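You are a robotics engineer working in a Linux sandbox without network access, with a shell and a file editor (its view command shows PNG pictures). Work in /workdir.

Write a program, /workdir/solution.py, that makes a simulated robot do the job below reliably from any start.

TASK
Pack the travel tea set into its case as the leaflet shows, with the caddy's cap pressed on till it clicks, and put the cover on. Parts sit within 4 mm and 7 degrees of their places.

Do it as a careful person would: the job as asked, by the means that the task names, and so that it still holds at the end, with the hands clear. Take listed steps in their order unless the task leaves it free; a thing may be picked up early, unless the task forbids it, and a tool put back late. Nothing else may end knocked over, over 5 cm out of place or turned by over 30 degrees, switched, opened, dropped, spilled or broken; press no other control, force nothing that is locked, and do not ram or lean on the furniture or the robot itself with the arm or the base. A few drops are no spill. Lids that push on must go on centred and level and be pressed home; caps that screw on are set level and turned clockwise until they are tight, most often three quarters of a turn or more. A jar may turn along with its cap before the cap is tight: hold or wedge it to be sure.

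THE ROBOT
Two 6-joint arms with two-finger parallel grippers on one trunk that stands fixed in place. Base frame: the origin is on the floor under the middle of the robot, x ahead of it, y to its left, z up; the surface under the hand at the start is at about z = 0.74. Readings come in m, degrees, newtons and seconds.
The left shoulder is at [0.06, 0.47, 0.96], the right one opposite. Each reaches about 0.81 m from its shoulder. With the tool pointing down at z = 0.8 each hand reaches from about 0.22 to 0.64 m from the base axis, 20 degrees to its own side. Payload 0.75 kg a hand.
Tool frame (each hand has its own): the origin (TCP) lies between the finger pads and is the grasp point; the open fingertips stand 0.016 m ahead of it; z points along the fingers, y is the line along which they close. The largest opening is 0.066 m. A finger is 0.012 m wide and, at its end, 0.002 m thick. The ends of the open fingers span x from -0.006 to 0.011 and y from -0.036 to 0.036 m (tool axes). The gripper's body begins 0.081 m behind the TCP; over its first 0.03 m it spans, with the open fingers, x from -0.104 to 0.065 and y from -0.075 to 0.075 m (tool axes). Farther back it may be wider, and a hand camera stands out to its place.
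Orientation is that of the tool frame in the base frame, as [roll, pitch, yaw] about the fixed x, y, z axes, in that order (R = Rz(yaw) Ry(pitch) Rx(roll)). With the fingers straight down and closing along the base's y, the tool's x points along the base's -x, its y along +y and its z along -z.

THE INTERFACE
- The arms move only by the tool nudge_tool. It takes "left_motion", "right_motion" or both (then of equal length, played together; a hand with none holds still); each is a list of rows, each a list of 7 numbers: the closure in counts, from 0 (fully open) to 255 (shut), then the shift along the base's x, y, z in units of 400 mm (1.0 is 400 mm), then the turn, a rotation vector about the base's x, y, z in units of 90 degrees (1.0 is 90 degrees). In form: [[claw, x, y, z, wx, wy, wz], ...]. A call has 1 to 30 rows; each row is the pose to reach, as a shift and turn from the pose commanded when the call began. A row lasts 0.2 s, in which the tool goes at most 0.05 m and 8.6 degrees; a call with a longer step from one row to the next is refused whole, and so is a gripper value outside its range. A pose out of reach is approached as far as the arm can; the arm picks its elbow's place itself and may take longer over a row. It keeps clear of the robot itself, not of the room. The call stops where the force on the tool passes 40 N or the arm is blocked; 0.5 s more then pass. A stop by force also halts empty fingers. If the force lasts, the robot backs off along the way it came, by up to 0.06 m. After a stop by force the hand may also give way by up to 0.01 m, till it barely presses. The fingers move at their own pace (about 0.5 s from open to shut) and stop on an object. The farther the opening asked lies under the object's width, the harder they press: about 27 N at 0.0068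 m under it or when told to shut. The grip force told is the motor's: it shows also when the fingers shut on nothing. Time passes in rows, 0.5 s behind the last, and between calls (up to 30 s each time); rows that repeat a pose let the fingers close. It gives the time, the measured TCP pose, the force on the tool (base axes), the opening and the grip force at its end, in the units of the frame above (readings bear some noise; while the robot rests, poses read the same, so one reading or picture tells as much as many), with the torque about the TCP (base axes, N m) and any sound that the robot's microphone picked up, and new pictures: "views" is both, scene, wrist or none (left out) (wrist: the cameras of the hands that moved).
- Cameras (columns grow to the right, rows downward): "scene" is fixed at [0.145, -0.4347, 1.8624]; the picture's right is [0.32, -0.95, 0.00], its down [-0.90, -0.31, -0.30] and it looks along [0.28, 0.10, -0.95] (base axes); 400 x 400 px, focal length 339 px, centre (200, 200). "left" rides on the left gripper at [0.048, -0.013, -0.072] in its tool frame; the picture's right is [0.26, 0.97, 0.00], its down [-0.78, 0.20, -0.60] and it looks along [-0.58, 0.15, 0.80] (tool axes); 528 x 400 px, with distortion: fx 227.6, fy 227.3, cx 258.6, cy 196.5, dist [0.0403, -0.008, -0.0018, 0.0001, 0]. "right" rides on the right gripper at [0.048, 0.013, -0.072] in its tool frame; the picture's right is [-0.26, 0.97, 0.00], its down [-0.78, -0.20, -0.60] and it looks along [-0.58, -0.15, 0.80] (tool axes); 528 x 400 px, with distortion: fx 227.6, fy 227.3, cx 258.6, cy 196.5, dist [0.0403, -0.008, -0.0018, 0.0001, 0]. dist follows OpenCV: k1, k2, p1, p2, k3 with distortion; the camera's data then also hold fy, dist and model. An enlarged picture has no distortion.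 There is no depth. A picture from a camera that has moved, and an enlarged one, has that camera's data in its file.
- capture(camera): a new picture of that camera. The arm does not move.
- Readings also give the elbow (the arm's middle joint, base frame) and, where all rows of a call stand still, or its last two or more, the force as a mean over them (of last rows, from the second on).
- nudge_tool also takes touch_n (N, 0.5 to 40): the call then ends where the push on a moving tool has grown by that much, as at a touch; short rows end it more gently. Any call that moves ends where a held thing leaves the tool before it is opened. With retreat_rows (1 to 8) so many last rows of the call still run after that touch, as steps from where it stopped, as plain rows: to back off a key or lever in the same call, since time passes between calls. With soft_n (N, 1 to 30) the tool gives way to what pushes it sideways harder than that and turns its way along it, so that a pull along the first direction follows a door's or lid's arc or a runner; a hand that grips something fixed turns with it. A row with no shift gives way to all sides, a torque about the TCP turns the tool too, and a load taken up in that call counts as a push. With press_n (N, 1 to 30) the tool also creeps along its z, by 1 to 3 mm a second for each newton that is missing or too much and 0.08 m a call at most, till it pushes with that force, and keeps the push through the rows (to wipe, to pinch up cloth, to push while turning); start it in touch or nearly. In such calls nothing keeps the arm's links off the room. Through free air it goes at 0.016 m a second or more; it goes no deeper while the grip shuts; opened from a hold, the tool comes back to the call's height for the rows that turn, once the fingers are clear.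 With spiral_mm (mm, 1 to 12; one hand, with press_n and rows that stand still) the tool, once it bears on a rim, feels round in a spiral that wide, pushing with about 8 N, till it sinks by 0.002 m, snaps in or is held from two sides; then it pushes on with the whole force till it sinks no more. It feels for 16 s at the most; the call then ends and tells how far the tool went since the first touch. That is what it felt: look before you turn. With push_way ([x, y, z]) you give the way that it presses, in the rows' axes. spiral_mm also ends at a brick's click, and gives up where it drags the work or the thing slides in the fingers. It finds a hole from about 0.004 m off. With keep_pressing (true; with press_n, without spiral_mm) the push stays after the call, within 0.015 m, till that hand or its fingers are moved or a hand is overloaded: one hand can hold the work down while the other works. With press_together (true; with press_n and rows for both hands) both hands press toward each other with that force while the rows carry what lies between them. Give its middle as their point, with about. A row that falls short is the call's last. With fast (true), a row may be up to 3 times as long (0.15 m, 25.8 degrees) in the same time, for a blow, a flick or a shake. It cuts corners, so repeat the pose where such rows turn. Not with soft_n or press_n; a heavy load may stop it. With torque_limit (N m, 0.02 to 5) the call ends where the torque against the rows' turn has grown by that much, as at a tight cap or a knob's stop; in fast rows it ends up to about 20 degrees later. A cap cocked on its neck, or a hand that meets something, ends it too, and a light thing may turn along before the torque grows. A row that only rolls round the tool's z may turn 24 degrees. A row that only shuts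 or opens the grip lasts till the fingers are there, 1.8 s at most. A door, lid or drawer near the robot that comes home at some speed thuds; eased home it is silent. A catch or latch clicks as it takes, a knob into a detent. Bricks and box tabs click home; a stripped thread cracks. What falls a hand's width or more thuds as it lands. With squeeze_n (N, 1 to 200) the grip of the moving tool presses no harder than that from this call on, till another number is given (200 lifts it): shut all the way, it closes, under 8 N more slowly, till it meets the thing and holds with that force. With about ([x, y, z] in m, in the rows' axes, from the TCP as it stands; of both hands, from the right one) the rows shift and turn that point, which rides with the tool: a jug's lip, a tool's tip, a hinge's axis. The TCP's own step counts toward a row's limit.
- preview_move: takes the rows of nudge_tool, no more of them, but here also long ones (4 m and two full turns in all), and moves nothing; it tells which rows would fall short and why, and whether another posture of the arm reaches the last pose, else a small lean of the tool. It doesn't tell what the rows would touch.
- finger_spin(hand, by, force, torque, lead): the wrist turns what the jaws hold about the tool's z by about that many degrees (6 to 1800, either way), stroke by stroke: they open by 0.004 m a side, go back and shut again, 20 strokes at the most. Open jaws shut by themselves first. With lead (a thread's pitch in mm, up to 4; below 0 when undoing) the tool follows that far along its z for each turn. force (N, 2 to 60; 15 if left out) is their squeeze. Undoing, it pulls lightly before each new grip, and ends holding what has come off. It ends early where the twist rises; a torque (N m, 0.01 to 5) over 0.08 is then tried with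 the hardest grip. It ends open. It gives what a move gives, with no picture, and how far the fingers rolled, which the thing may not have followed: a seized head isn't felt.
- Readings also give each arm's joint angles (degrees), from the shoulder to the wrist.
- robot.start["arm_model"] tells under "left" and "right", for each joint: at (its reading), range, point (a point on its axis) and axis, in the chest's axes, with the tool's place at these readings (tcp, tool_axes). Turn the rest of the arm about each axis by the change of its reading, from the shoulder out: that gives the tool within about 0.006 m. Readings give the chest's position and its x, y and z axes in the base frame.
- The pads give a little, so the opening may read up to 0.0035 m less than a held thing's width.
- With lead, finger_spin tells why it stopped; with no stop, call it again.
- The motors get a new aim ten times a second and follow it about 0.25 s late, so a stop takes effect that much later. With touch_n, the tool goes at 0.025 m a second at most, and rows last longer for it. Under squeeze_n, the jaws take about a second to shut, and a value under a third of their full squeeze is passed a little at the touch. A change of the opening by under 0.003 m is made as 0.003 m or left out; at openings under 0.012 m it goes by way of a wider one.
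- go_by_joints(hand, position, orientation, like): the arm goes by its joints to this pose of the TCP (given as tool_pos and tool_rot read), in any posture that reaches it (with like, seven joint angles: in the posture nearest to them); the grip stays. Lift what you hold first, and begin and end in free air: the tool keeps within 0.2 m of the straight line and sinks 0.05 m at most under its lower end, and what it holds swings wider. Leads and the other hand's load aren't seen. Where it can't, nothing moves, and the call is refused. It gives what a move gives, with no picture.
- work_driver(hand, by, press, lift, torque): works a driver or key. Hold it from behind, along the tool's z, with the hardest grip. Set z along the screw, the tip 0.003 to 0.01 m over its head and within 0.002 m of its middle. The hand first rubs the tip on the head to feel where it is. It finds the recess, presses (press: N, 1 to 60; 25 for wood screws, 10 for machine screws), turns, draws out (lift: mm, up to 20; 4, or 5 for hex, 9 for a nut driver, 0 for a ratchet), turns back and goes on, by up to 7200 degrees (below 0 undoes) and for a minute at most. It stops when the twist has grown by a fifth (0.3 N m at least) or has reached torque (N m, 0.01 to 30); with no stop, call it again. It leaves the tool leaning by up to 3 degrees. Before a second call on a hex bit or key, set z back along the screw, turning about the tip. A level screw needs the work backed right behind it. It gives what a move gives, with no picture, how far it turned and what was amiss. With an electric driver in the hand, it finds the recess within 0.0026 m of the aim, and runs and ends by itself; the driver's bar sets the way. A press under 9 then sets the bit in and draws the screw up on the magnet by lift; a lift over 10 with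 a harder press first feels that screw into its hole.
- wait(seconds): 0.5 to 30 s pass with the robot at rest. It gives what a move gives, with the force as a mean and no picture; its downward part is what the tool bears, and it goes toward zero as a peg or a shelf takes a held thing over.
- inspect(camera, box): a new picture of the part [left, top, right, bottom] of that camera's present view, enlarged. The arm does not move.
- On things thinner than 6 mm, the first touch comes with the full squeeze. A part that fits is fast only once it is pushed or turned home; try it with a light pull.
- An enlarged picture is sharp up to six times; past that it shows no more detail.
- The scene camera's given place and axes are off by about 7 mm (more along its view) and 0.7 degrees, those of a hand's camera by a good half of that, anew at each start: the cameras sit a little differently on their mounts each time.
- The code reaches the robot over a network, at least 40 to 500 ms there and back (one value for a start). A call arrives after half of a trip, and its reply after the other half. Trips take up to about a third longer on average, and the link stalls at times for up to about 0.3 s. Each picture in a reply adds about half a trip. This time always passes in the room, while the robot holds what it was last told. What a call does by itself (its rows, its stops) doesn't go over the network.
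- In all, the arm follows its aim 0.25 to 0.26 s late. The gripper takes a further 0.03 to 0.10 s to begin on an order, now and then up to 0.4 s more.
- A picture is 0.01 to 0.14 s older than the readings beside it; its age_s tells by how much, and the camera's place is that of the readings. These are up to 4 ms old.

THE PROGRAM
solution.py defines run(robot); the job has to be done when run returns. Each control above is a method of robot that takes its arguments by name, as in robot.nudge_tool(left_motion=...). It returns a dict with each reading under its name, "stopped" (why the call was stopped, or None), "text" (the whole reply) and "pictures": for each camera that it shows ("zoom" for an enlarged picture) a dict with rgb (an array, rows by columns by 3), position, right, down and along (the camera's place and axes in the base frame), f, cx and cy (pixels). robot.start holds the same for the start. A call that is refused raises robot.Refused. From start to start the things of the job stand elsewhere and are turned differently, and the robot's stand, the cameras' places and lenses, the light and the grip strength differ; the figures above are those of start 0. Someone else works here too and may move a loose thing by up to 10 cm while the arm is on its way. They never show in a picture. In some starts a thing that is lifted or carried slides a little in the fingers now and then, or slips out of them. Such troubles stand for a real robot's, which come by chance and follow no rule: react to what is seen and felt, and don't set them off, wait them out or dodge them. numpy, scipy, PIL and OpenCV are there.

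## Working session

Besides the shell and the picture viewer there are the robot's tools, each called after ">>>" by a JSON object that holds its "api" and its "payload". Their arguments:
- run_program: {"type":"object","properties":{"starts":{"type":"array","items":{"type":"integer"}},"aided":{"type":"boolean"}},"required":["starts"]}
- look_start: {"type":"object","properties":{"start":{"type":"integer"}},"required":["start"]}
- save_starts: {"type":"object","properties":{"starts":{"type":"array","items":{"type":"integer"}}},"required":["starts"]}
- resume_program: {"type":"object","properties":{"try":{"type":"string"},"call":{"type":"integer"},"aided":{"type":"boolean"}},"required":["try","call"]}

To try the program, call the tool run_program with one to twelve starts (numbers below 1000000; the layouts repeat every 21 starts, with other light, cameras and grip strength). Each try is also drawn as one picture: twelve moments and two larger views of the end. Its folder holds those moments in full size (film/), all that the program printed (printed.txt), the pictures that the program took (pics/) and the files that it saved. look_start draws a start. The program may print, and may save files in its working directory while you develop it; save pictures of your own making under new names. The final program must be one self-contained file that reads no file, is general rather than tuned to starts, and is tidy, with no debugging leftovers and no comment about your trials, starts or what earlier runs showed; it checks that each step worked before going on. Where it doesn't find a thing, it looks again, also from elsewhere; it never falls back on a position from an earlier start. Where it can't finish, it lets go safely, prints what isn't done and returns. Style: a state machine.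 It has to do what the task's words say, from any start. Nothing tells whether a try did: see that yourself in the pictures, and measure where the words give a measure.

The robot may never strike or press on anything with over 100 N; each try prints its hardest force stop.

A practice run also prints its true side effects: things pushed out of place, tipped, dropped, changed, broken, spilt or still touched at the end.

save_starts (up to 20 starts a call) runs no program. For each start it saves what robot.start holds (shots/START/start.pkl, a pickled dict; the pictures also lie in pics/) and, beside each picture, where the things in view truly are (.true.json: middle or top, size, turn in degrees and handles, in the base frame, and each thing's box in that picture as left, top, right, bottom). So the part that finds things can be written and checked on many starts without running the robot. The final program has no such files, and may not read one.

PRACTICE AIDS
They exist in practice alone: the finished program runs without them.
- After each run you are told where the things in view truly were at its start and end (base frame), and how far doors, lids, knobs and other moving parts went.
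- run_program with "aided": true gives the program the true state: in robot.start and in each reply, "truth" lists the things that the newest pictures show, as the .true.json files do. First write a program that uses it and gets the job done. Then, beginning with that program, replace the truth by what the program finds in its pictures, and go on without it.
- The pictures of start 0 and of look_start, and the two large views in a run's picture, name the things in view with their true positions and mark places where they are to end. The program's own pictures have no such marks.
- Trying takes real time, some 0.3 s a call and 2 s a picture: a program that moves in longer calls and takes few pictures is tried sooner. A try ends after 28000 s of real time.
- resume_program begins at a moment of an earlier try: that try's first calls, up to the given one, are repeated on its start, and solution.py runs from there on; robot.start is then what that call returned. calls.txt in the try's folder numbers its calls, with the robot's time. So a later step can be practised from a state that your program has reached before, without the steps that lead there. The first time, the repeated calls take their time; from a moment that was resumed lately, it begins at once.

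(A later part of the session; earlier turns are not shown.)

```bash
cd /workdir && ls src exp tools runs | head -120 && cat build.py && cat exp/devrun.py
```

```text
exp:
base.py
creep.py
devrun.py
log.py
survey.py

runs:
002_start1
004_start0
005_start14
006_start14
007_start14
007_start8
008_start18
008_start6
008_start8
009_start6
010_start21
010_start22
010_start23
010_start24
010_start25
010_start26
010_start27
010_start28
010_start29
010_start30
010_start31
011_start21
012_start21
013_start21
014_start21
015_start32
015_start33
015_start35
015_start37
015_start40
016_start8
017_start8
018_start2
018_start4
018_start6
018_start7
018_start8
018_start9

src:
a_core.py
b_shapes.py
c_view.py
d_map.py
e_arm.py
f_find.py
g_plan.py
h_job.py

tools:
cal1.py
cal2.py
cal3.py
cs.py
d1.py
d2.py
d3.py
dev.py
ds.py
ed.py
fr1.py
fr2.py
fr3.py
fr4.py
fr5.py
fr6.py
geo0.py
h1.py
kin0.py
lg.py
mon.sh
mont.py
o2.py
o2m.py
opt.py
p1.py
p2.py
prof1.py
prof2.py
show.py
sol.py
t1.py
t2.py
t3.py
t4.py
t5.py
t6.py
t7.py
t8.py
truth.py
v1.py
v2.py
v3.py
v4.py
v5.py
v6.py
v7.py
v8.py
vis0.py
w1.py
import glob,sys
def source(extra=()): return ''.join(open(f).read() for f in sorted(glob.glob('/workdir/src/*.py'))+list(extra))
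if __name__=='__main__':
    # python build.py            -> the final program;   python build.py dev "stops=0, until='scoop'"  -> with the harness
    s=source()
    if len(sys.argv)>1: s+='DEVCFG = dict(%s)\n'%''.join(sys.argv[2:])+open('/workdir/exp/devrun.py').read()
    open('/workdir/solution.py','w').write(s.rstrip()+'\n'); compile(s,'solution','exec'); print(len(s.splitlines()),'lines')


# ======== development harness
import pickle, time, traceback, copy, os
np.set_printoptions(suppress=True, precision=1, linewidth=200)
DEV = dict(blocked=2, stops=0, calls=700, cpu=400, wall=1500, until=None, quiet=False)
DEV.update(DEVCFG)
class Abort(Exception): pass
NAMES = {'fitted tea case':'case','clay brewing pot':'pot','sharing pitcher':'pitcher','sealed travel caddy':'caddy','steel infuser':'infuser','clay pot lid':'lid','bamboo tea scoop':'scoop','bamboo case cover':'cover','travel caddy cap':'cap','tea ware board':'board'}
class Logged:
    def __init__(s, robot):
        s.robot, s.start, s.Refused, s.log, s.tag, s.truth, s.stops, s.t0, s.c0 = robot, robot.start, robot.Refused, [], "", [], 0, time.time(), time.process_time()
        s.log.append(dict(name="start", tag="", args={}, out=dict(robot.start)))
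    def __getattr__(s, name):
        def call(**k):
            o = getattr(s.robot, name)(**k); d = dict(o)
            d["pictures"] = {c: {a: b for a, b in p.items() if a != "rgb"} for c, p in (o.get("pictures") or {}).items()}
            s.log.append(dict(name=name, tag=s.tag, args=k, out=d))
            if name == "capture": s.truth = o.get("truth") or []
            s.stops += bool(o.get("stopped") and "left the" not in o["stopped"])
            for line in o["text"].splitlines():
                if not line.startswith(("left_", "right_", "left joints", "right joints", "clock", "chest", "taken", "truth", "stops so")): print("   TEXT", len(s.log) - 1, line[:130])
            if s.stops > DEV["stops"] or len(s.log) > DEV["calls"] or time.process_time() - s.c0 > DEV["cpu"] or time.time() - s.t0 > DEV["wall"]: raise Abort()
            return o
        return call
def snapshot(job):
    rs = [(a.robot, a.reply) for a in job.arms]
    for a in job.arms: a.robot, a.reply = None, {k: v for k, v in a.reply.items() if k not in ("pictures", "truth")}
    import io
    class P(pickle.Pickler):
        def persistent_id(s, o):
            if isinstance(o, Shape): return "shape:" + next((n for n, v in SHAPES.items() if v is o), "?")
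            if isinstance(o, type) and o.__module__ == Job.__module__: return "class:" + o.__name__
            if isinstance(o, Shot): return "shot:"
        def reducer_override(s, o):
            if type(o).__module__ == Job.__module__ and not isinstance(o, type): return object.__new__, (type(o),), o.__dict__
            return NotImplemented
    f = io.BytesIO(); P(f).dump(job)
    for a, (r, y) in zip(job.arms, rs): a.robot, a.reply = r, y
    return f.getvalue()
def terr(robot, name, T):
    c = apply(T, SHAPES[name].middle)
    ts = [t for t in robot.truth if NAMES.get(t["name"]) == name or ("cup" in name and t["name"] == "tasting cup")]
    if not ts: return "-"
    t = min(ts, key=lambda t: norm(np.array(t["centre"]) - c))
    return "%s tilt %.0f/%s" % ((c - t["centre"]) / MM, lean(T) / DEG, t["tilt"]) + ("" if SHAPES[name].round else " yaw %.1f" % ((heading(T) / DEG - t["yaw"] + 90) % 180 - 90))
def run(robot):
    import contextlib
    with open("trace.txt", "w", buffering=1) as f, contextlib.redirect_stdout(f): run_(robot)
    lines = open("trace.txt").read().splitlines()
    print("\n".join(l[:150] for l in lines[-2:]))
def run_(robot):
    robot = Logged(robot); job = Job(robot); snaps = {}
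    out = []
    look0 = Job.look
    def look(s, focus, *a, **k):
        snaps["look", len(robot.log)] = (focus, snapshot(s))
        r = look0(s, focus, *a, **k); B = s.scene.bodies; F = r[1]
        print("   look %d: %d seen%s" % (len(robot.log) - 1, len(F), " LOST %s" % s.scene.lost if s.scene.lost else ""),
              "| %s %s %s" % (focus, "%.2f" % F[focus].support if focus in F else "UNSEEN", terr(robot, focus, B[focus].T)) if focus else "",
              "| held %.2f %s grip %s" % (F[s.name].support, terr(robot, s.name, s.arm.tool @ inv(s.grip)), log6(inv(s.leg.grip) @ s.grip) / [MM, MM, MM, DEG, DEG, DEG]) if s.grip is not None else "")
        return r
    Job.look = look
    straight0, init0 = Arm.straight, Blocked.__init__
    def straight(s, T, **k):
        straight0(s, T, **k); s.miss = (s.tool - T)[:3, 3] / MM
        if robot.tag in ("set_down", "press") and (k.get("free") is False): print("      miss", s.miss, "f", np.array(s.reply[s.hand + "_mean force"]))
    Arm.straight = straight
    def init(s, *a): print("   BLOCKED", len(robot.log) - 1, str(a)[:80], [f.name for f in traceback.extract_stack()[-6:-1]]); init0(s, *a)
    Blocked.__init__ = init
    state = job.survey
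    try:
        while state:
            robot.tag = state.__name__; snaps["state", len(robot.log) - 1, state.__name__] = snapshot(job)
            a = job.arm
            if state.__name__ == "approach":
                g = job.leg; print("== %s %s cost %.1f tilt %.0f/%.0f %s" % (job.name, g.arm.hand, g.cost, 180 - lean(g.take) / DEG, 180 - lean(g.leave) / DEG, "seat" if g.goal is None else np.round(g.goal[:3, 3], 3).tolist()),
                                   "t=%.0f cpu=%.0f wall=%.0f" % (max(a.reply["clock"] for a in job.arms), time.process_time() - robot.c0, time.time() - robot.t0))
            elif state.__name__ not in ("select", "grasp", "check", "set_down"):
                print("%d %s" % (len(robot.log) - 1, state.__name__), "w=%.1f f=%s" % (a.width / MM, np.array(a.reply[a.hand + "_contact_force"])))
            if DEV["until"] in job.done or job.tries["blocked"] > DEV["blocked"]: break
            state = job.step(state)
    except Exception:
        print(traceback.format_exc()[-900:])
    Job.look, Arm.straight, Blocked.__init__ = look0, straight0, init0
    pickle.dump((robot.log, snaps), open("log.pkl", "wb"))
    print("END calls=%d t=%.0f cpu=%.0f wall=%.0f" % (len(robot.log), max(a.reply["clock"] for a in job.arms), time.process_time() - robot.c0, time.time() - robot.t0), dict(job.tries))
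```

```bash
cd /workdir && cat src/a_core.py src/b_shapes.py
```

```text
"""Pack the travel tea set into its case in the leaflet's order and put the cover on.

The hand cameras fit the edges of known shapes. The same fits calibrate both arms, so that
things can be set down to about a millimetre. A state machine (see Job) takes each part from
where it lies to its place, by way of a free spot on the table where one arm cannot do both.
"""
import collections
import dataclasses
import functools
import itertools

import cv2
import numpy as np
from scipy.linalg import block_diag
from scipy.spatial import ConvexHull
from scipy.spatial.transform import Rotation

MM = 1e-3
DEG = np.pi / 180
UP = np.array([0.0, 0.0, 1.0])
HANDS = ("left", "right")
inv = np.linalg.inv
norm = np.linalg.norm


# ---------------------------------------------------------------- poses

def pose(rotation=None, position=(0.0, 0.0, 0.0)):
    """A 4 x 4 pose, or a stack of them."""
    rotation = np.eye(3) if rotation is None else np.asarray(rotation)
    position = np.asarray(position, float)
    T = np.zeros(np.broadcast_shapes(rotation.shape[:-2], position.shape[:-1]) + (4, 4))
    T[..., :3, :3], T[..., :3, 3], T[..., 3, 3] = rotation, position, 1.0
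    return T


def turn(axis, angle):
    """Rotation about the x, y or z axis (0, 1, 2) by an angle or an array of angles."""
    c, s = np.cos(angle), np.sin(angle)
    i, j = (axis + 1) % 3, (axis + 2) % 3
    R = np.zeros(np.shape(angle) + (3, 3))
    R[..., axis, axis], R[..., i, i], R[..., j, j], R[..., j, i], R[..., i, j] = 1.0, c, c, s, -s
    return R


def exp6(x):
    return pose(Rotation.from_rotvec(x[..., 3:]).as_matrix(), x[..., :3])


def log6(T):
    return np.r_[T[:3, 3], Rotation.from_matrix(T[:3, :3]).as_rotvec()]


def apply(T, points):
    return points @ np.swapaxes(T[..., :3, :3], -1, -2) + (T[..., None, :3, 3] if T.ndim > 2 else T[:3, 3])


def shifted(T, by):
    T = T.copy()
    T[..., :3, 3] += by
    return T


def unit(v):
    return v / (norm(v, axis=-1, keepdims=True) + 1e-12)


def heading(T):
    return np.arctan2(T[1, 0], T[0, 0])


def lean(T):
    """Angle between a pose's z axis and the vertical."""
    return np.arccos(np.clip(T[..., 2, 2], -1.0, 1.0))


def levelled(T):
    """The pose after the smallest turn that sets its z axis upright."""
    axis = np.cross(T[:3, 2], UP)
    axis = unit(axis) if norm(axis) > 1e-9 else T[:3, 0]
    return pose(Rotation.from_rotvec(axis * lean(T)).as_matrix() @ T[:3, :3], T[:3, 3])


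def pointing(azimuth, tilt=0.0, roll=0.0):
    """Tool rotation with the fingers leaning from straight down toward an azimuth."""
    return turn(2, azimuth) @ turn(1, np.pi - tilt) @ turn(2, roll)


def between(A, B, count):
    """Poses on the straight way from A to B, A left out."""
    share = np.arange(1, count + 1)[:, None] / count
    rotvec = Rotation.from_matrix(B[:3, :3] @ A[:3, :3].T).as_rotvec()
    return pose(Rotation.from_rotvec(share * rotvec).as_matrix() @ A[:3, :3],
                A[:3, 3] + share * (B[:3, 3] - A[:3, 3]))


def spread(shift, tilt, spin=None, rise=None):
    """Standard deviations of a pose in its own axes, from millimetres and degrees."""
    return np.array([shift * MM, shift * MM, (shift if rise is None else rise) * MM,
                     tilt * DEG, tilt * DEG, (tilt if spin is None else spin) * DEG])


def twists(axes, points, T):
    """How a pose moves, in its own axes, when turned about each of some axes."""
    return np.c_[np.cross(axes, T[:3, 3] - points) @ T[:3, :3], axes @ T[:3, :3]].T


def frame_twists(frame, T):
    """How a pose moves, in its own axes, when shifted along and turned about a frame's axes."""
    slides = np.r_[T[:3, :3].T @ frame[:3, :3], np.zeros((3, 3))]
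    return np.c_[slides, twists(frame[:3, :3].T, frame[:3, 3], T)]


# ---------------------------------------------------------------- arm kinematics

UPPER_ARM, FOREARM, HAND_LENGTH, ELBOW_SET = 0.30594, 0.3, 0.1997, np.arctan2(0.06, 0.3)
REACH = 0.6
JOINT_LOW = np.array([-110, -70, 27.3, -110, 14, -168]) * DEG
JOINT_SLACK = np.array([5, 5, 6.5, 10, 6, 6]) * DEG
JOINT_HIGH = np.array([110, 69.5, 160, 110, 120, 168]) * DEG


def chain(base, q):
    """Tool pose, joint axes and points on them for waist, shoulder, elbow and three wrist angles."""
    q = np.moveaxis(np.asarray(q), -1, 0)
    shoulder, waist = base[:3, 3], base[:3, :3] @ turn(2, q[0])
    elbow = shoulder + UPPER_ARM * (waist @ turn(1, q[1] + ELBOW_SET))[..., 2]
    forearm = waist @ turn(1, q[1] + q[2])
    wrist = elbow + FOREARM * forearm[..., 2]
    rolled = forearm @ turn(2, q[3])
    R = rolled @ turn(1, q[4]) @ turn(2, q[5])
    axes = [waist[..., 2], waist[..., 1], waist[..., 1], forearm[..., 2], rolled[..., 1], R[..., 2]]
    points = [shoulder + 0 * elbow, shoulder + 0 * elbow, elbow, wrist, wrist, wrist]
    return pose(R, wrist + HAND_LENGTH * R[..., 2]), np.stack(axes, -2), np.stack(points, -2)


def joints(base, T):
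    """Elbow-up joint angles for tool poses; a pose out of reach gives a straight elbow."""
    T = inv(base) @ T
    R = T[..., :3, :3]
    d = T[..., :3, 3] - HAND_LENGTH * R[..., 2]
    far = norm(d, axis=-1)
    waist = np.arctan2(d[..., 1], d[..., 0])
    bend = np.arccos(np.clip((far ** 2 - UPPER_ARM ** 2 - FOREARM ** 2) / (2 * UPPER_ARM * FOREARM), -1, 1))
    upper = (np.arctan2(norm(d[..., :2], axis=-1), d[..., 2])
             - np.arctan2(FOREARM * np.sin(bend), UPPER_ARM + FOREARM * np.cos(bend)))
    M = np.swapaxes(turn(2, waist) @ turn(1, upper + bend), -1, -2) @ R
    return np.stack([waist, upper - ELBOW_SET, bend + ELBOW_SET, np.arctan2(M[..., 1, 2], M[..., 0, 2]),
                     np.arccos(np.clip(M[..., 2, 2], -1, 1)), np.arctan2(M[..., 2, 1], -M[..., 2, 0])], -1)


# ---------------------------------------------------------------- shapes (given in millimetres)

class Convex:
    """A convex solid: the hull of 3-D corners, or an (r, z) profile turned about the z axis."""

    def __init__(self, corners):
        corners = np.array(corners, float) * MM
        self.round = corners.shape[1] == 2
        if self.round:
            a = np.arange(64) * np.pi / 32
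            r, z = corners[:, :1], corners[:, 1:]
            self.points = np.stack([r * np.cos(a), r * np.sin(a), z + 0 * a], -1).reshape(-1, 3)
            corners = np.r_[corners, corners * [-1, 1]]
        else:
            self.points = corners
        planes = np.unique(ConvexHull(corners).equations.round(7), axis=0)
        self.planes = planes[planes[:, 0] >= 0] if self.round else planes

    def gap(self, P):
        """Distance of points from the surface, negative inside."""
        if self.round:
            P = np.stack([np.hypot(P[..., 0], P[..., 1]), P[..., 2]], -1)
        return (P @ self.planes[:, :-1].T + self.planes[:, -1]).max(-1)

    def outline(self, eye, count):
        """Points and tangents of the silhouette as seen from an eye."""
        rays = self.points - eye
        along = unit(rays.mean(0))
        across = unit(np.cross(along, [0.31, 0.57, 0.76]))
        flat = rays @ np.stack([across, np.cross(along, across)], 1) / np.maximum(rays @ along, MM)[:, None]
        ring = cv2.convexHull((flat * 1000).astype(np.float32), returnPoints=False)[:, 0]
        ring = np.r_[ring, ring[0]]
        length = np.r_[0, np.cumsum(norm(np.diff(flat[ring], axis=0), axis=1))]
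        at = (np.arange(count) + 0.5) / count * length[-1]
        i = np.searchsorted(length, at) - 1
        a, b = self.points[ring[i]], self.points[ring[i + 1]]
        return a + ((at - length[i]) / (length[i + 1] - length[i]))[:, None] * (b - a), unit(b - a)


def box(x, y, z):
    return Convex(list(itertools.product(x, y, z)))


def circle(r, z, count=40, centre=(0, 0), ridge=0.0):
    """Edge samples: point, tangent, and the half width of a bright band
    (0 for a plain edge, below 0 for one that is brighter on its right)."""
    a = (np.arange(count) + 0.5) * 2 * np.pi / count
    c, s, o = np.cos(a), np.sin(a), np.zeros(count)
    return np.stack([(centre[0] + r * c) * MM, (centre[1] + r * s) * MM, o + z * MM, -s, c, o, o + ridge * MM], 1)


def lip(edges, eye):
    """Edges with each bright band, taken as a round lip, given by its silhouettes from an eye."""
    bands = np.concatenate([edges[edges[:, 6] > 0] * [1, 1, 1, way, way, way, 1] for way in (-1, 1)])
    across = unit(np.cross(bands[:, 3:6], bands[:, :3] - eye))
    shown = across[:, 2] > np.where((across * bands[:, :3])[:, :2].sum(1) > 0, -0.2, 0.15)
    bands = np.c_[bands[:, :3] + bands[:, 6:] * across, bands[:, 3:6], -bands[:, 6]]
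    return np.r_[edges[edges[:, 6] <= 0], bands[shown]]


def signed(edges, way):
    """The edges of an outline that is brighter outside (way 1) or inside (way -1), seen from above."""
    return edges * [1, 1, 1, way, way, way, 0] - [0, 0, 0, 0, 0, 0, MM]


def line(a, b, step=6.0):
    a, b = np.array(a, float), np.array(b, float)
    count = max(2, int(norm(b - a) / step))
    share = (np.arange(count)[:, None] + 0.5) / count
    return np.c_[(a + share * (b - a)) * MM, np.tile(np.r_[unit(b - a), 0.0], (count, 1))]


def rectangle(x, y, z, step=6.0, centre=(0, 0)):
    corners = [(centre[0] + i * x, centre[1] + j * y, z) for i, j in ((-1, -1), (1, -1), (1, 1), (-1, 1))]
    return np.concatenate([line(corners[k - 1], corners[k], step) for k in range(4)])


def band(r, z, out, up, *paints, count=16, centre=(0, 0)):
    """A colour patch: points on a circle, their normals, and the paints that they may show."""
    rows = circle(r, z, count, centre)
    return rows[:, :3], unit(np.c_[out * rows[:, 4], -out * rows[:, 3], np.full(count, up)]), paints


def spots(points, *paints, normal=UP):
    """A colour patch of single points."""
    points = np.array(list(points), float) * MM
    return points, np.tile(normal, (len(points), 1)), paints


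def frame(x, y, z, *paints, step=40.0, out=0.0):
    """A colour patch along a rectangle."""
    rows = rectangle(x, y, z, step)
    return rows[:, :3], unit(np.c_[out * rows[:, 4], -out * rows[:, 3], np.ones(len(rows))]), paints


class Shape:
    """Convex pieces, the edges drawn on them, the silhouettes that are edges too (piece, samples,
    lowest and highest z), and the colour patches. Seen from close by, or fallen over, a thing may
    show finer edges. A hollow thing hides its own edges only behind its walls."""

    def __init__(self, pieces, edges=(), outlines=(), patches=(), fine=None, walls=None):
        self.pieces, self.patches, self.round = pieces, patches, pieces[0].round
        self.walls = Shape(walls) if walls else self
        self.points = np.concatenate([piece.points for piece in pieces])
        self.outlines = [(pieces[i], *rest) for i, *rest in outlines]
        self.edges = np.concatenate(edges) if edges else np.zeros((0, 7))
        self.fine = np.concatenate(fine) if fine else self.edges
        low, high = self.points.min(0), self.points.max(0)
        self.middle, self.height = (low + high) / 2, high[2]
        self.corners = np.array([self.middle] + list(itertools.product(*zip(low, high))))
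        self.size = norm(self.points - self.middle, axis=1).max()
        self.radius = norm(self.points[:, :2], axis=1).max()

    def gap(self, P):
        return np.min([piece.gap(P) for piece in self.pieces], axis=0)


# A colour is log green, log red less that, and log blue less that, all against the fingers' grey.
TINTS = np.float32([[0, 1, 0], [1, -1, -1], [0, 0, 1]])
PAINTS = {name: np.float32(values) for name, values in {
    "table": (1.0, -0.12, -0.07, 0.22, 0.025, 0.025), "wood": (1.35, 0.165, -0.32, 0.17, 0.035, 0.065),
    "foam": (1.1, 0.03, -0.01, 0.15, 0.02, 0.02), "paper": (1.58, 0.0, 0.0, 0.14, 0.025, 0.025),
    "wicker": (1.05, 0.2, -0.33, 0.22, 0.045, 0.07), "cloth": (0.7, 0.25, -0.1, 0.36, 0.27, 0.2),
    "handle": (0.6, 0.2, -0.1, 0.29, 0.06, 0.055), "rim": (1.46, 0.02, -0.085, 0.15, 0.035, 0.035),
    "green": (1.04, -0.06, -0.24, 0.12, 0.04, 0.04), "green inside": (0.92, -0.15, -0.15, 0.16, 0.025, 0.025),
    "blue": (0.42, -0.06, 0.21, 0.17, 0.08, 0.08), "blue inside": (0.9, -0.05, 0.025, 0.15, 0.015, 0.02),
    "white": (1.08, 0.04, -0.09, 0.14, 0.055, 0.05), "white inside": (0.95, 0.0, -0.018, 0.16, 0.015, 0.02),
    "black": (0.0, 0.19, -0.3, 0.22, 0.04, 0.06), "black inside": (-0.35, 0.2, -0.18, 0.25, 0.075, 0.09),
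    "clay": (0.2, 0.56, -0.29, 0.12, 0.04, 0.04), "clay inside": (-0.4, 0.51, -0.17, 0.22, 0.1, 0.075),
    "cream": (1.19, 0.085, -0.21, 0.12, 0.025, 0.03), "cream inside": (0.68, 0.05, -0.175, 0.24, 0.022, 0.045),
    "foil": (1.25, 0.1, -0.4, 0.29, 0.055, 0.13), "label": (0.1, 0.85, -0.28, 0.2, 0.13, 0.075),
    "tin": (1.45, 0.0, -0.025, 0.24, 0.03, 0.032), "tin side": (0.58, 0.16, -0.3, 0.15, 0.1, 0.1),
    "steel": (1.55, -0.025, 0.015, 0.23, 0.03, 0.03), "steel inside": (0.92, -0.03, 0.055, 0.25, 0.016, 0.02),
    "mesh": (0.72, 0.08, -0.2, 0.16, 0.1, 0.09), "lid": (0.87, 0.335, -0.09, 0.12, 0.04, 0.04),
    "scoop": (0.56, 0.28, -0.33, 0.18, 0.05, 0.11),
}.items()}
PAINTS.update({name + " lit": (values + np.float32([0.25, 0, 0, 0.15, 0.01, 0.01])) for name, values in PAINTS.items()})
GROUND = ("table", "wood", "foam")


def vessel(profile, rim, thick, inside, outside):
    """An open pot with a round lip, which is centred level with its profile's last point."""
    top, wide = profile[-1][1], max(r for r, _ in profile)
    return Shape([Convex(profile)], [circle(rim + 0.2, top + 0.4, 56, ridge=1.6)], [(0, 64, 3.0, top - 3.0)],
                 [band(0.6 * rim, top, 0, 1, inside, count=8), band(rim, top + 0.4, 0, 1, "rim"),
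                  band(wide - 1, np.tile([0.35, 0.55, 0.75], 10) * top, 1, -0.2, outside, count=30),
                  band(wide + 8, 0, 1, 0.3, *GROUND)], fine=[circle(rim, top, 56, ridge=thick)])


def cup(inside, outside):
    return vessel([(14, 0), (18.45, 4.5), (20.75, 9), (22, 15), (23.6, 33)], 21.85, 1.05, inside, outside)


def trough(section, *sides):
    return Convex([(x, side * y, z) for x in (-53, 53) for side in sides for y, z in section])


PARTS = {
    "scoop": Shape(
        [trough([(0, 0), (4, 0.6), (8, 2.7), (10.4, 7), (10.9, 11), (10.9, 14.3)], -1, 1)],
        [line((-52, y, 14.3), (52, y, 14.3), 4) for y in (-10.9, -8.05, 8.05, 10.9)]
        + [line((x, side * a[0], a[1]), (x, side * b[0], b[1]), 1.2) for x in (-53, 53) for side in (-1, 1)
           for a, b in (((0, 2.7), (3.3, 3.1)), ((3.3, 3.1), (6.5, 5.5)), ((6.5, 5.5), (8.05, 11)), ((8.05, 14.3), (10.9, 14.3)))],
        [(0, 90, -1, 13.8)],
        [spots(itertools.product(range(-30, 31, 12), (-5, 5), [8]), "scoop"),
         spots(itertools.product((-47, 47), (-5, 0, 5), [6]), "scoop"), frame(62, 21, 4, *GROUND, step=14, out=0.5)],
        walls=[trough(part, side) for side in (-1, 1) for part in (
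            [(0, 0), (4, 0.6), (8, 2.7), (6.5, 5.5), (0, 2.7)], [(8, 2.7), (10.9, 9), (10.9, 14.3), (8.05, 14.3), (6.5, 5.5)])]),
    "green cup": cup("green inside", "green"),
    "blue cup": cup("blue inside", "blue"),
    "white cup": cup("white inside", "white"),
    "black cup": cup("black inside", "black"),
    "pot": vessel([(21, 0), (27.7, 6), (29.55, 11), (30, 17), (29.75, 30), (28.45, 44.9)], 26.95, 1.05, "clay inside", "clay"),
    "pitcher": vessel([(19, 0), (24.6, 6), (26.45, 11), (27.05, 17), (26.35, 35), (24.95, 59.1)], 23.8, 1.2, "cream inside", "cream"),
    "caddy": Shape(
        [Convex([(21.55, 0), (22.55, 1), (22.55, 50), (21.55, 51)]), Convex([(20.1, 51), (20.1, 61.5), (18.8, 62.4)])],
        [circle(18.8, 62.4), circle(22.55, 43.5), circle(22.55, 7.5)], [(0, 56, -1, 49), (1, 40, 54, 62)],
        [band(12, 63, 0, 1, "foil"), band(22.5, 36, 1, 0, "label"), band(22.5, 14, 1, 0, "label"),
         band(31, 0, 1, 0.3, *GROUND)]),
    "cap": Shape(
        [Convex([(22.7, -0.3), (22.7, 14.35), (21.25, 16)])], [circle(21.25, 16, 56)], [(0, 56, -1, 13.8)],
        [band(18, 16, 0, 1, "tin"), band(8, 16, 0, 1, "tin", count=6), band(23, 7, 1, 0, "tin side"),
         band(31, 0, 1, 0.6, *GROUND)], fine=[circle(21.25, 16, 56), circle(22.7, 14.35, 56)]),
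    "infuser": Shape(
        [Convex([(26.9, 25.3), (26.9, 36.6)]), Convex([(21, 0), (23.1, 2), (23.1, 25.3)])],
        [circle(25.2, 36.6, 56, ridge=1.7)], [(0, 56, 24, 35.5), (1, 48, -1, 24)],
        [band(14, 37, 0, 1, "steel inside", count=8), band(25, 37, 0, 1, "steel"), band(23, 14, 1, -0.4, "mesh"),
         band(34, 0, 1, 0.3, *GROUND)], fine=[circle(26.9, 36.6, 56), circle(23.5, 36.6, 56)]),
    "lid": Shape(
        [Convex([(27.5, 7), (27.35, 9.2), (18, 12), (7, 14)]), Convex([(7.9, 13), (6.9, 25), (6.7, 26.8)]),
         Convex([(21, 0), (21, 7)])],
        [], [(0, 72, 0, 30)],
        [band(23, 10, 0, 1, "lid"), band(12, 13, 0, 1, "lid", count=8), band(36, 2, 1, 0.8, *GROUND)],
        fine=[circle(27.35, 9.2, 60), circle(6.7, 26.8, 20)]),
}

FOAM, FLOOR = 25.0, 10.0
POCKETS = {"green cup": (-102, -23.8, 23.3), "blue cup": (-34, -23.8, 23.3), "white cup": (34, -23.8, 23.3),
           "black cup": (102, -23.8, 23.3), "pot": (-88, 47, 31.45), "pitcher": (5, 47, 28.5), "caddy": (92, 47, 23.95)}
SLOT = (0, -71.5)
CASE = Shape(
    [box((-138.5, 138.5), (-93.5, 93.5), (0, FOAM)), box((-146, 146), (-101, 101), (0, FLOOR))],
    [circle(r, FOAM, 32, (x, y)) for x, y, r in POCKETS.values()]
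    + [rectangle(54.55, 12.85, FOAM, centre=SLOT), signed(rectangle(134.9, 89.8, FOAM + 1.1), 1)], [],
    [spots(itertools.product(range(-120, 121, 60), (-70, 8), [FOAM]), "foam"), frame(124, 82, FOAM, "foam"),
     spots([(x + i, y + j, FLOOR + 1) for x, y, _ in list(POCKETS.values())[4:] for i, j in ((-7, 0), (7, 0), (0, 7), (0, -7))], "wood"),
     frame(166, 121, 0, "table", "wood", out=0.5)])
COVER = Shape(
    [box((-144.1, 144.1), (-99.2, 99.2), (0, 86.8)), box((-54.2, 54.2), (-7.7, 7.7), (107, 118)),
     box((-46, 46), (-5, 5), (86.8, 107))],
    [rectangle(144.1, 99.2, 86.8, 8)], [(0, 150, -1, 86), (1, 60, 100, 130)],
    [frame(130, 85, 87, "wood", step=70), spots([(x, 0, 116) for x in range(-36, 37, 12)], "handle"),
     frame(165, 120, 0, "table", out=3.0), frame(80, 50, 87, "wood")])
BOARD = Shape(
    [box((-140, 140), (-160, 160), (0, 8))], [], [(0, 200, -1, 30)],
    [frame(128, 148, 8, "wood"), frame(154, 174, 0, "table", out=0.3)])
BASKET = Shape(
    [Convex([(i * x, j * y, z) for i in (-1, 1) for j in (-1, 1) for x, y, z in ((200, 135, 0), (205, 140, 77))]),
     Convex([(i * x, j * y, z) for i in (-1, 1) for j in (-1, 1) for x, y, z in ((195, 130, 77), (170, 60, 138))])],
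    [], [], [frame(199, 134, 72, "wicker"), frame(175, 110, 40, "wicker", "cloth"), frame(222, 157, 0, "table", out=2.0)])
LEAFLET = Shape(
    [Convex([(x, y, z) for y in (-210, 210) for x, z in ((-96.5, 0), (96.5, 0), (0, 265))])], [], [],
    [spots([(-96.5 + 0.364 * z, y, z) for y in range(-195, 196, 30) for z in (8, 50)], "paper", normal=(-0.94, 0, 0.34)),
     spots([(-96.5 + 0.364 * z, y, z) for y in (-200, 200) for z in range(20, 200, 30)], "paper", normal=(-0.94, 0, 0.34)),
     spots([(-108, y, 0) for y in range(-200, 201, 25)] + [(x, y, 0) for x in (-90, -70) for y in (-230, 230)], "table")])

# Where each thing belongs: on what, at which place in that, and how far it has to go in.
SEATS = {"scoop": ("case", (*SLOT, 20.5), 5.5),
         **{name: ("case", (x, y, FLOOR), 16) for name, (x, y, _) in POCKETS.items()},
         "cap": ("caddy", (0, 0, 52.5), 10), "infuser": ("pot", (0, 0, 19.5), 26.5), "lid": ("infuser", (0, 0, 30), 7),
         "cover": ("case", (0, 0, FLOOR), 17)}

PAD_X, TIP = 2.4, 17.0


def fingers(width):
    """Both fingers of a gripper that is open by a width (m), in the tool frame."""
    def corner(x, y, z):
        return PAD_X + x, side * (width / MM / 2 + y), z

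    pieces, edges = [], []
    for side in (-1, 1):
        pieces.append(Convex([corner(s * x, y, z) for s in (-1, 1) for x, y, z in (
            (5.1, 0, TIP), (5.1, 2.5, TIP), (13.5, 17.5, -21), (27, 6, -47), (19, 25, -47), (22, 8, -75), (20, 27, -75))]))
        edges += [line(corner(4, 0, TIP), corner(-4, 0, TIP), 1.0), line(corner(5.1, 2.5, TIP), corner(13.45, 17.5, -21), 2.5),
                  line(corner(-5.1, 0, TIP), corner(-24.85, 5.5, -41), 3.5)]
    return Shape(pieces, edges)


class Body:
    """A thing in the room."""

    def __init__(self, name, shape, T):
        self.name, self.shape, self.T = name, shape, T

    @property
    def middle(self):
        return apply(self.T, self.shape.middle)

    def gap(self, P):
        return self.shape.gap(apply(inv(self.T), P))
```

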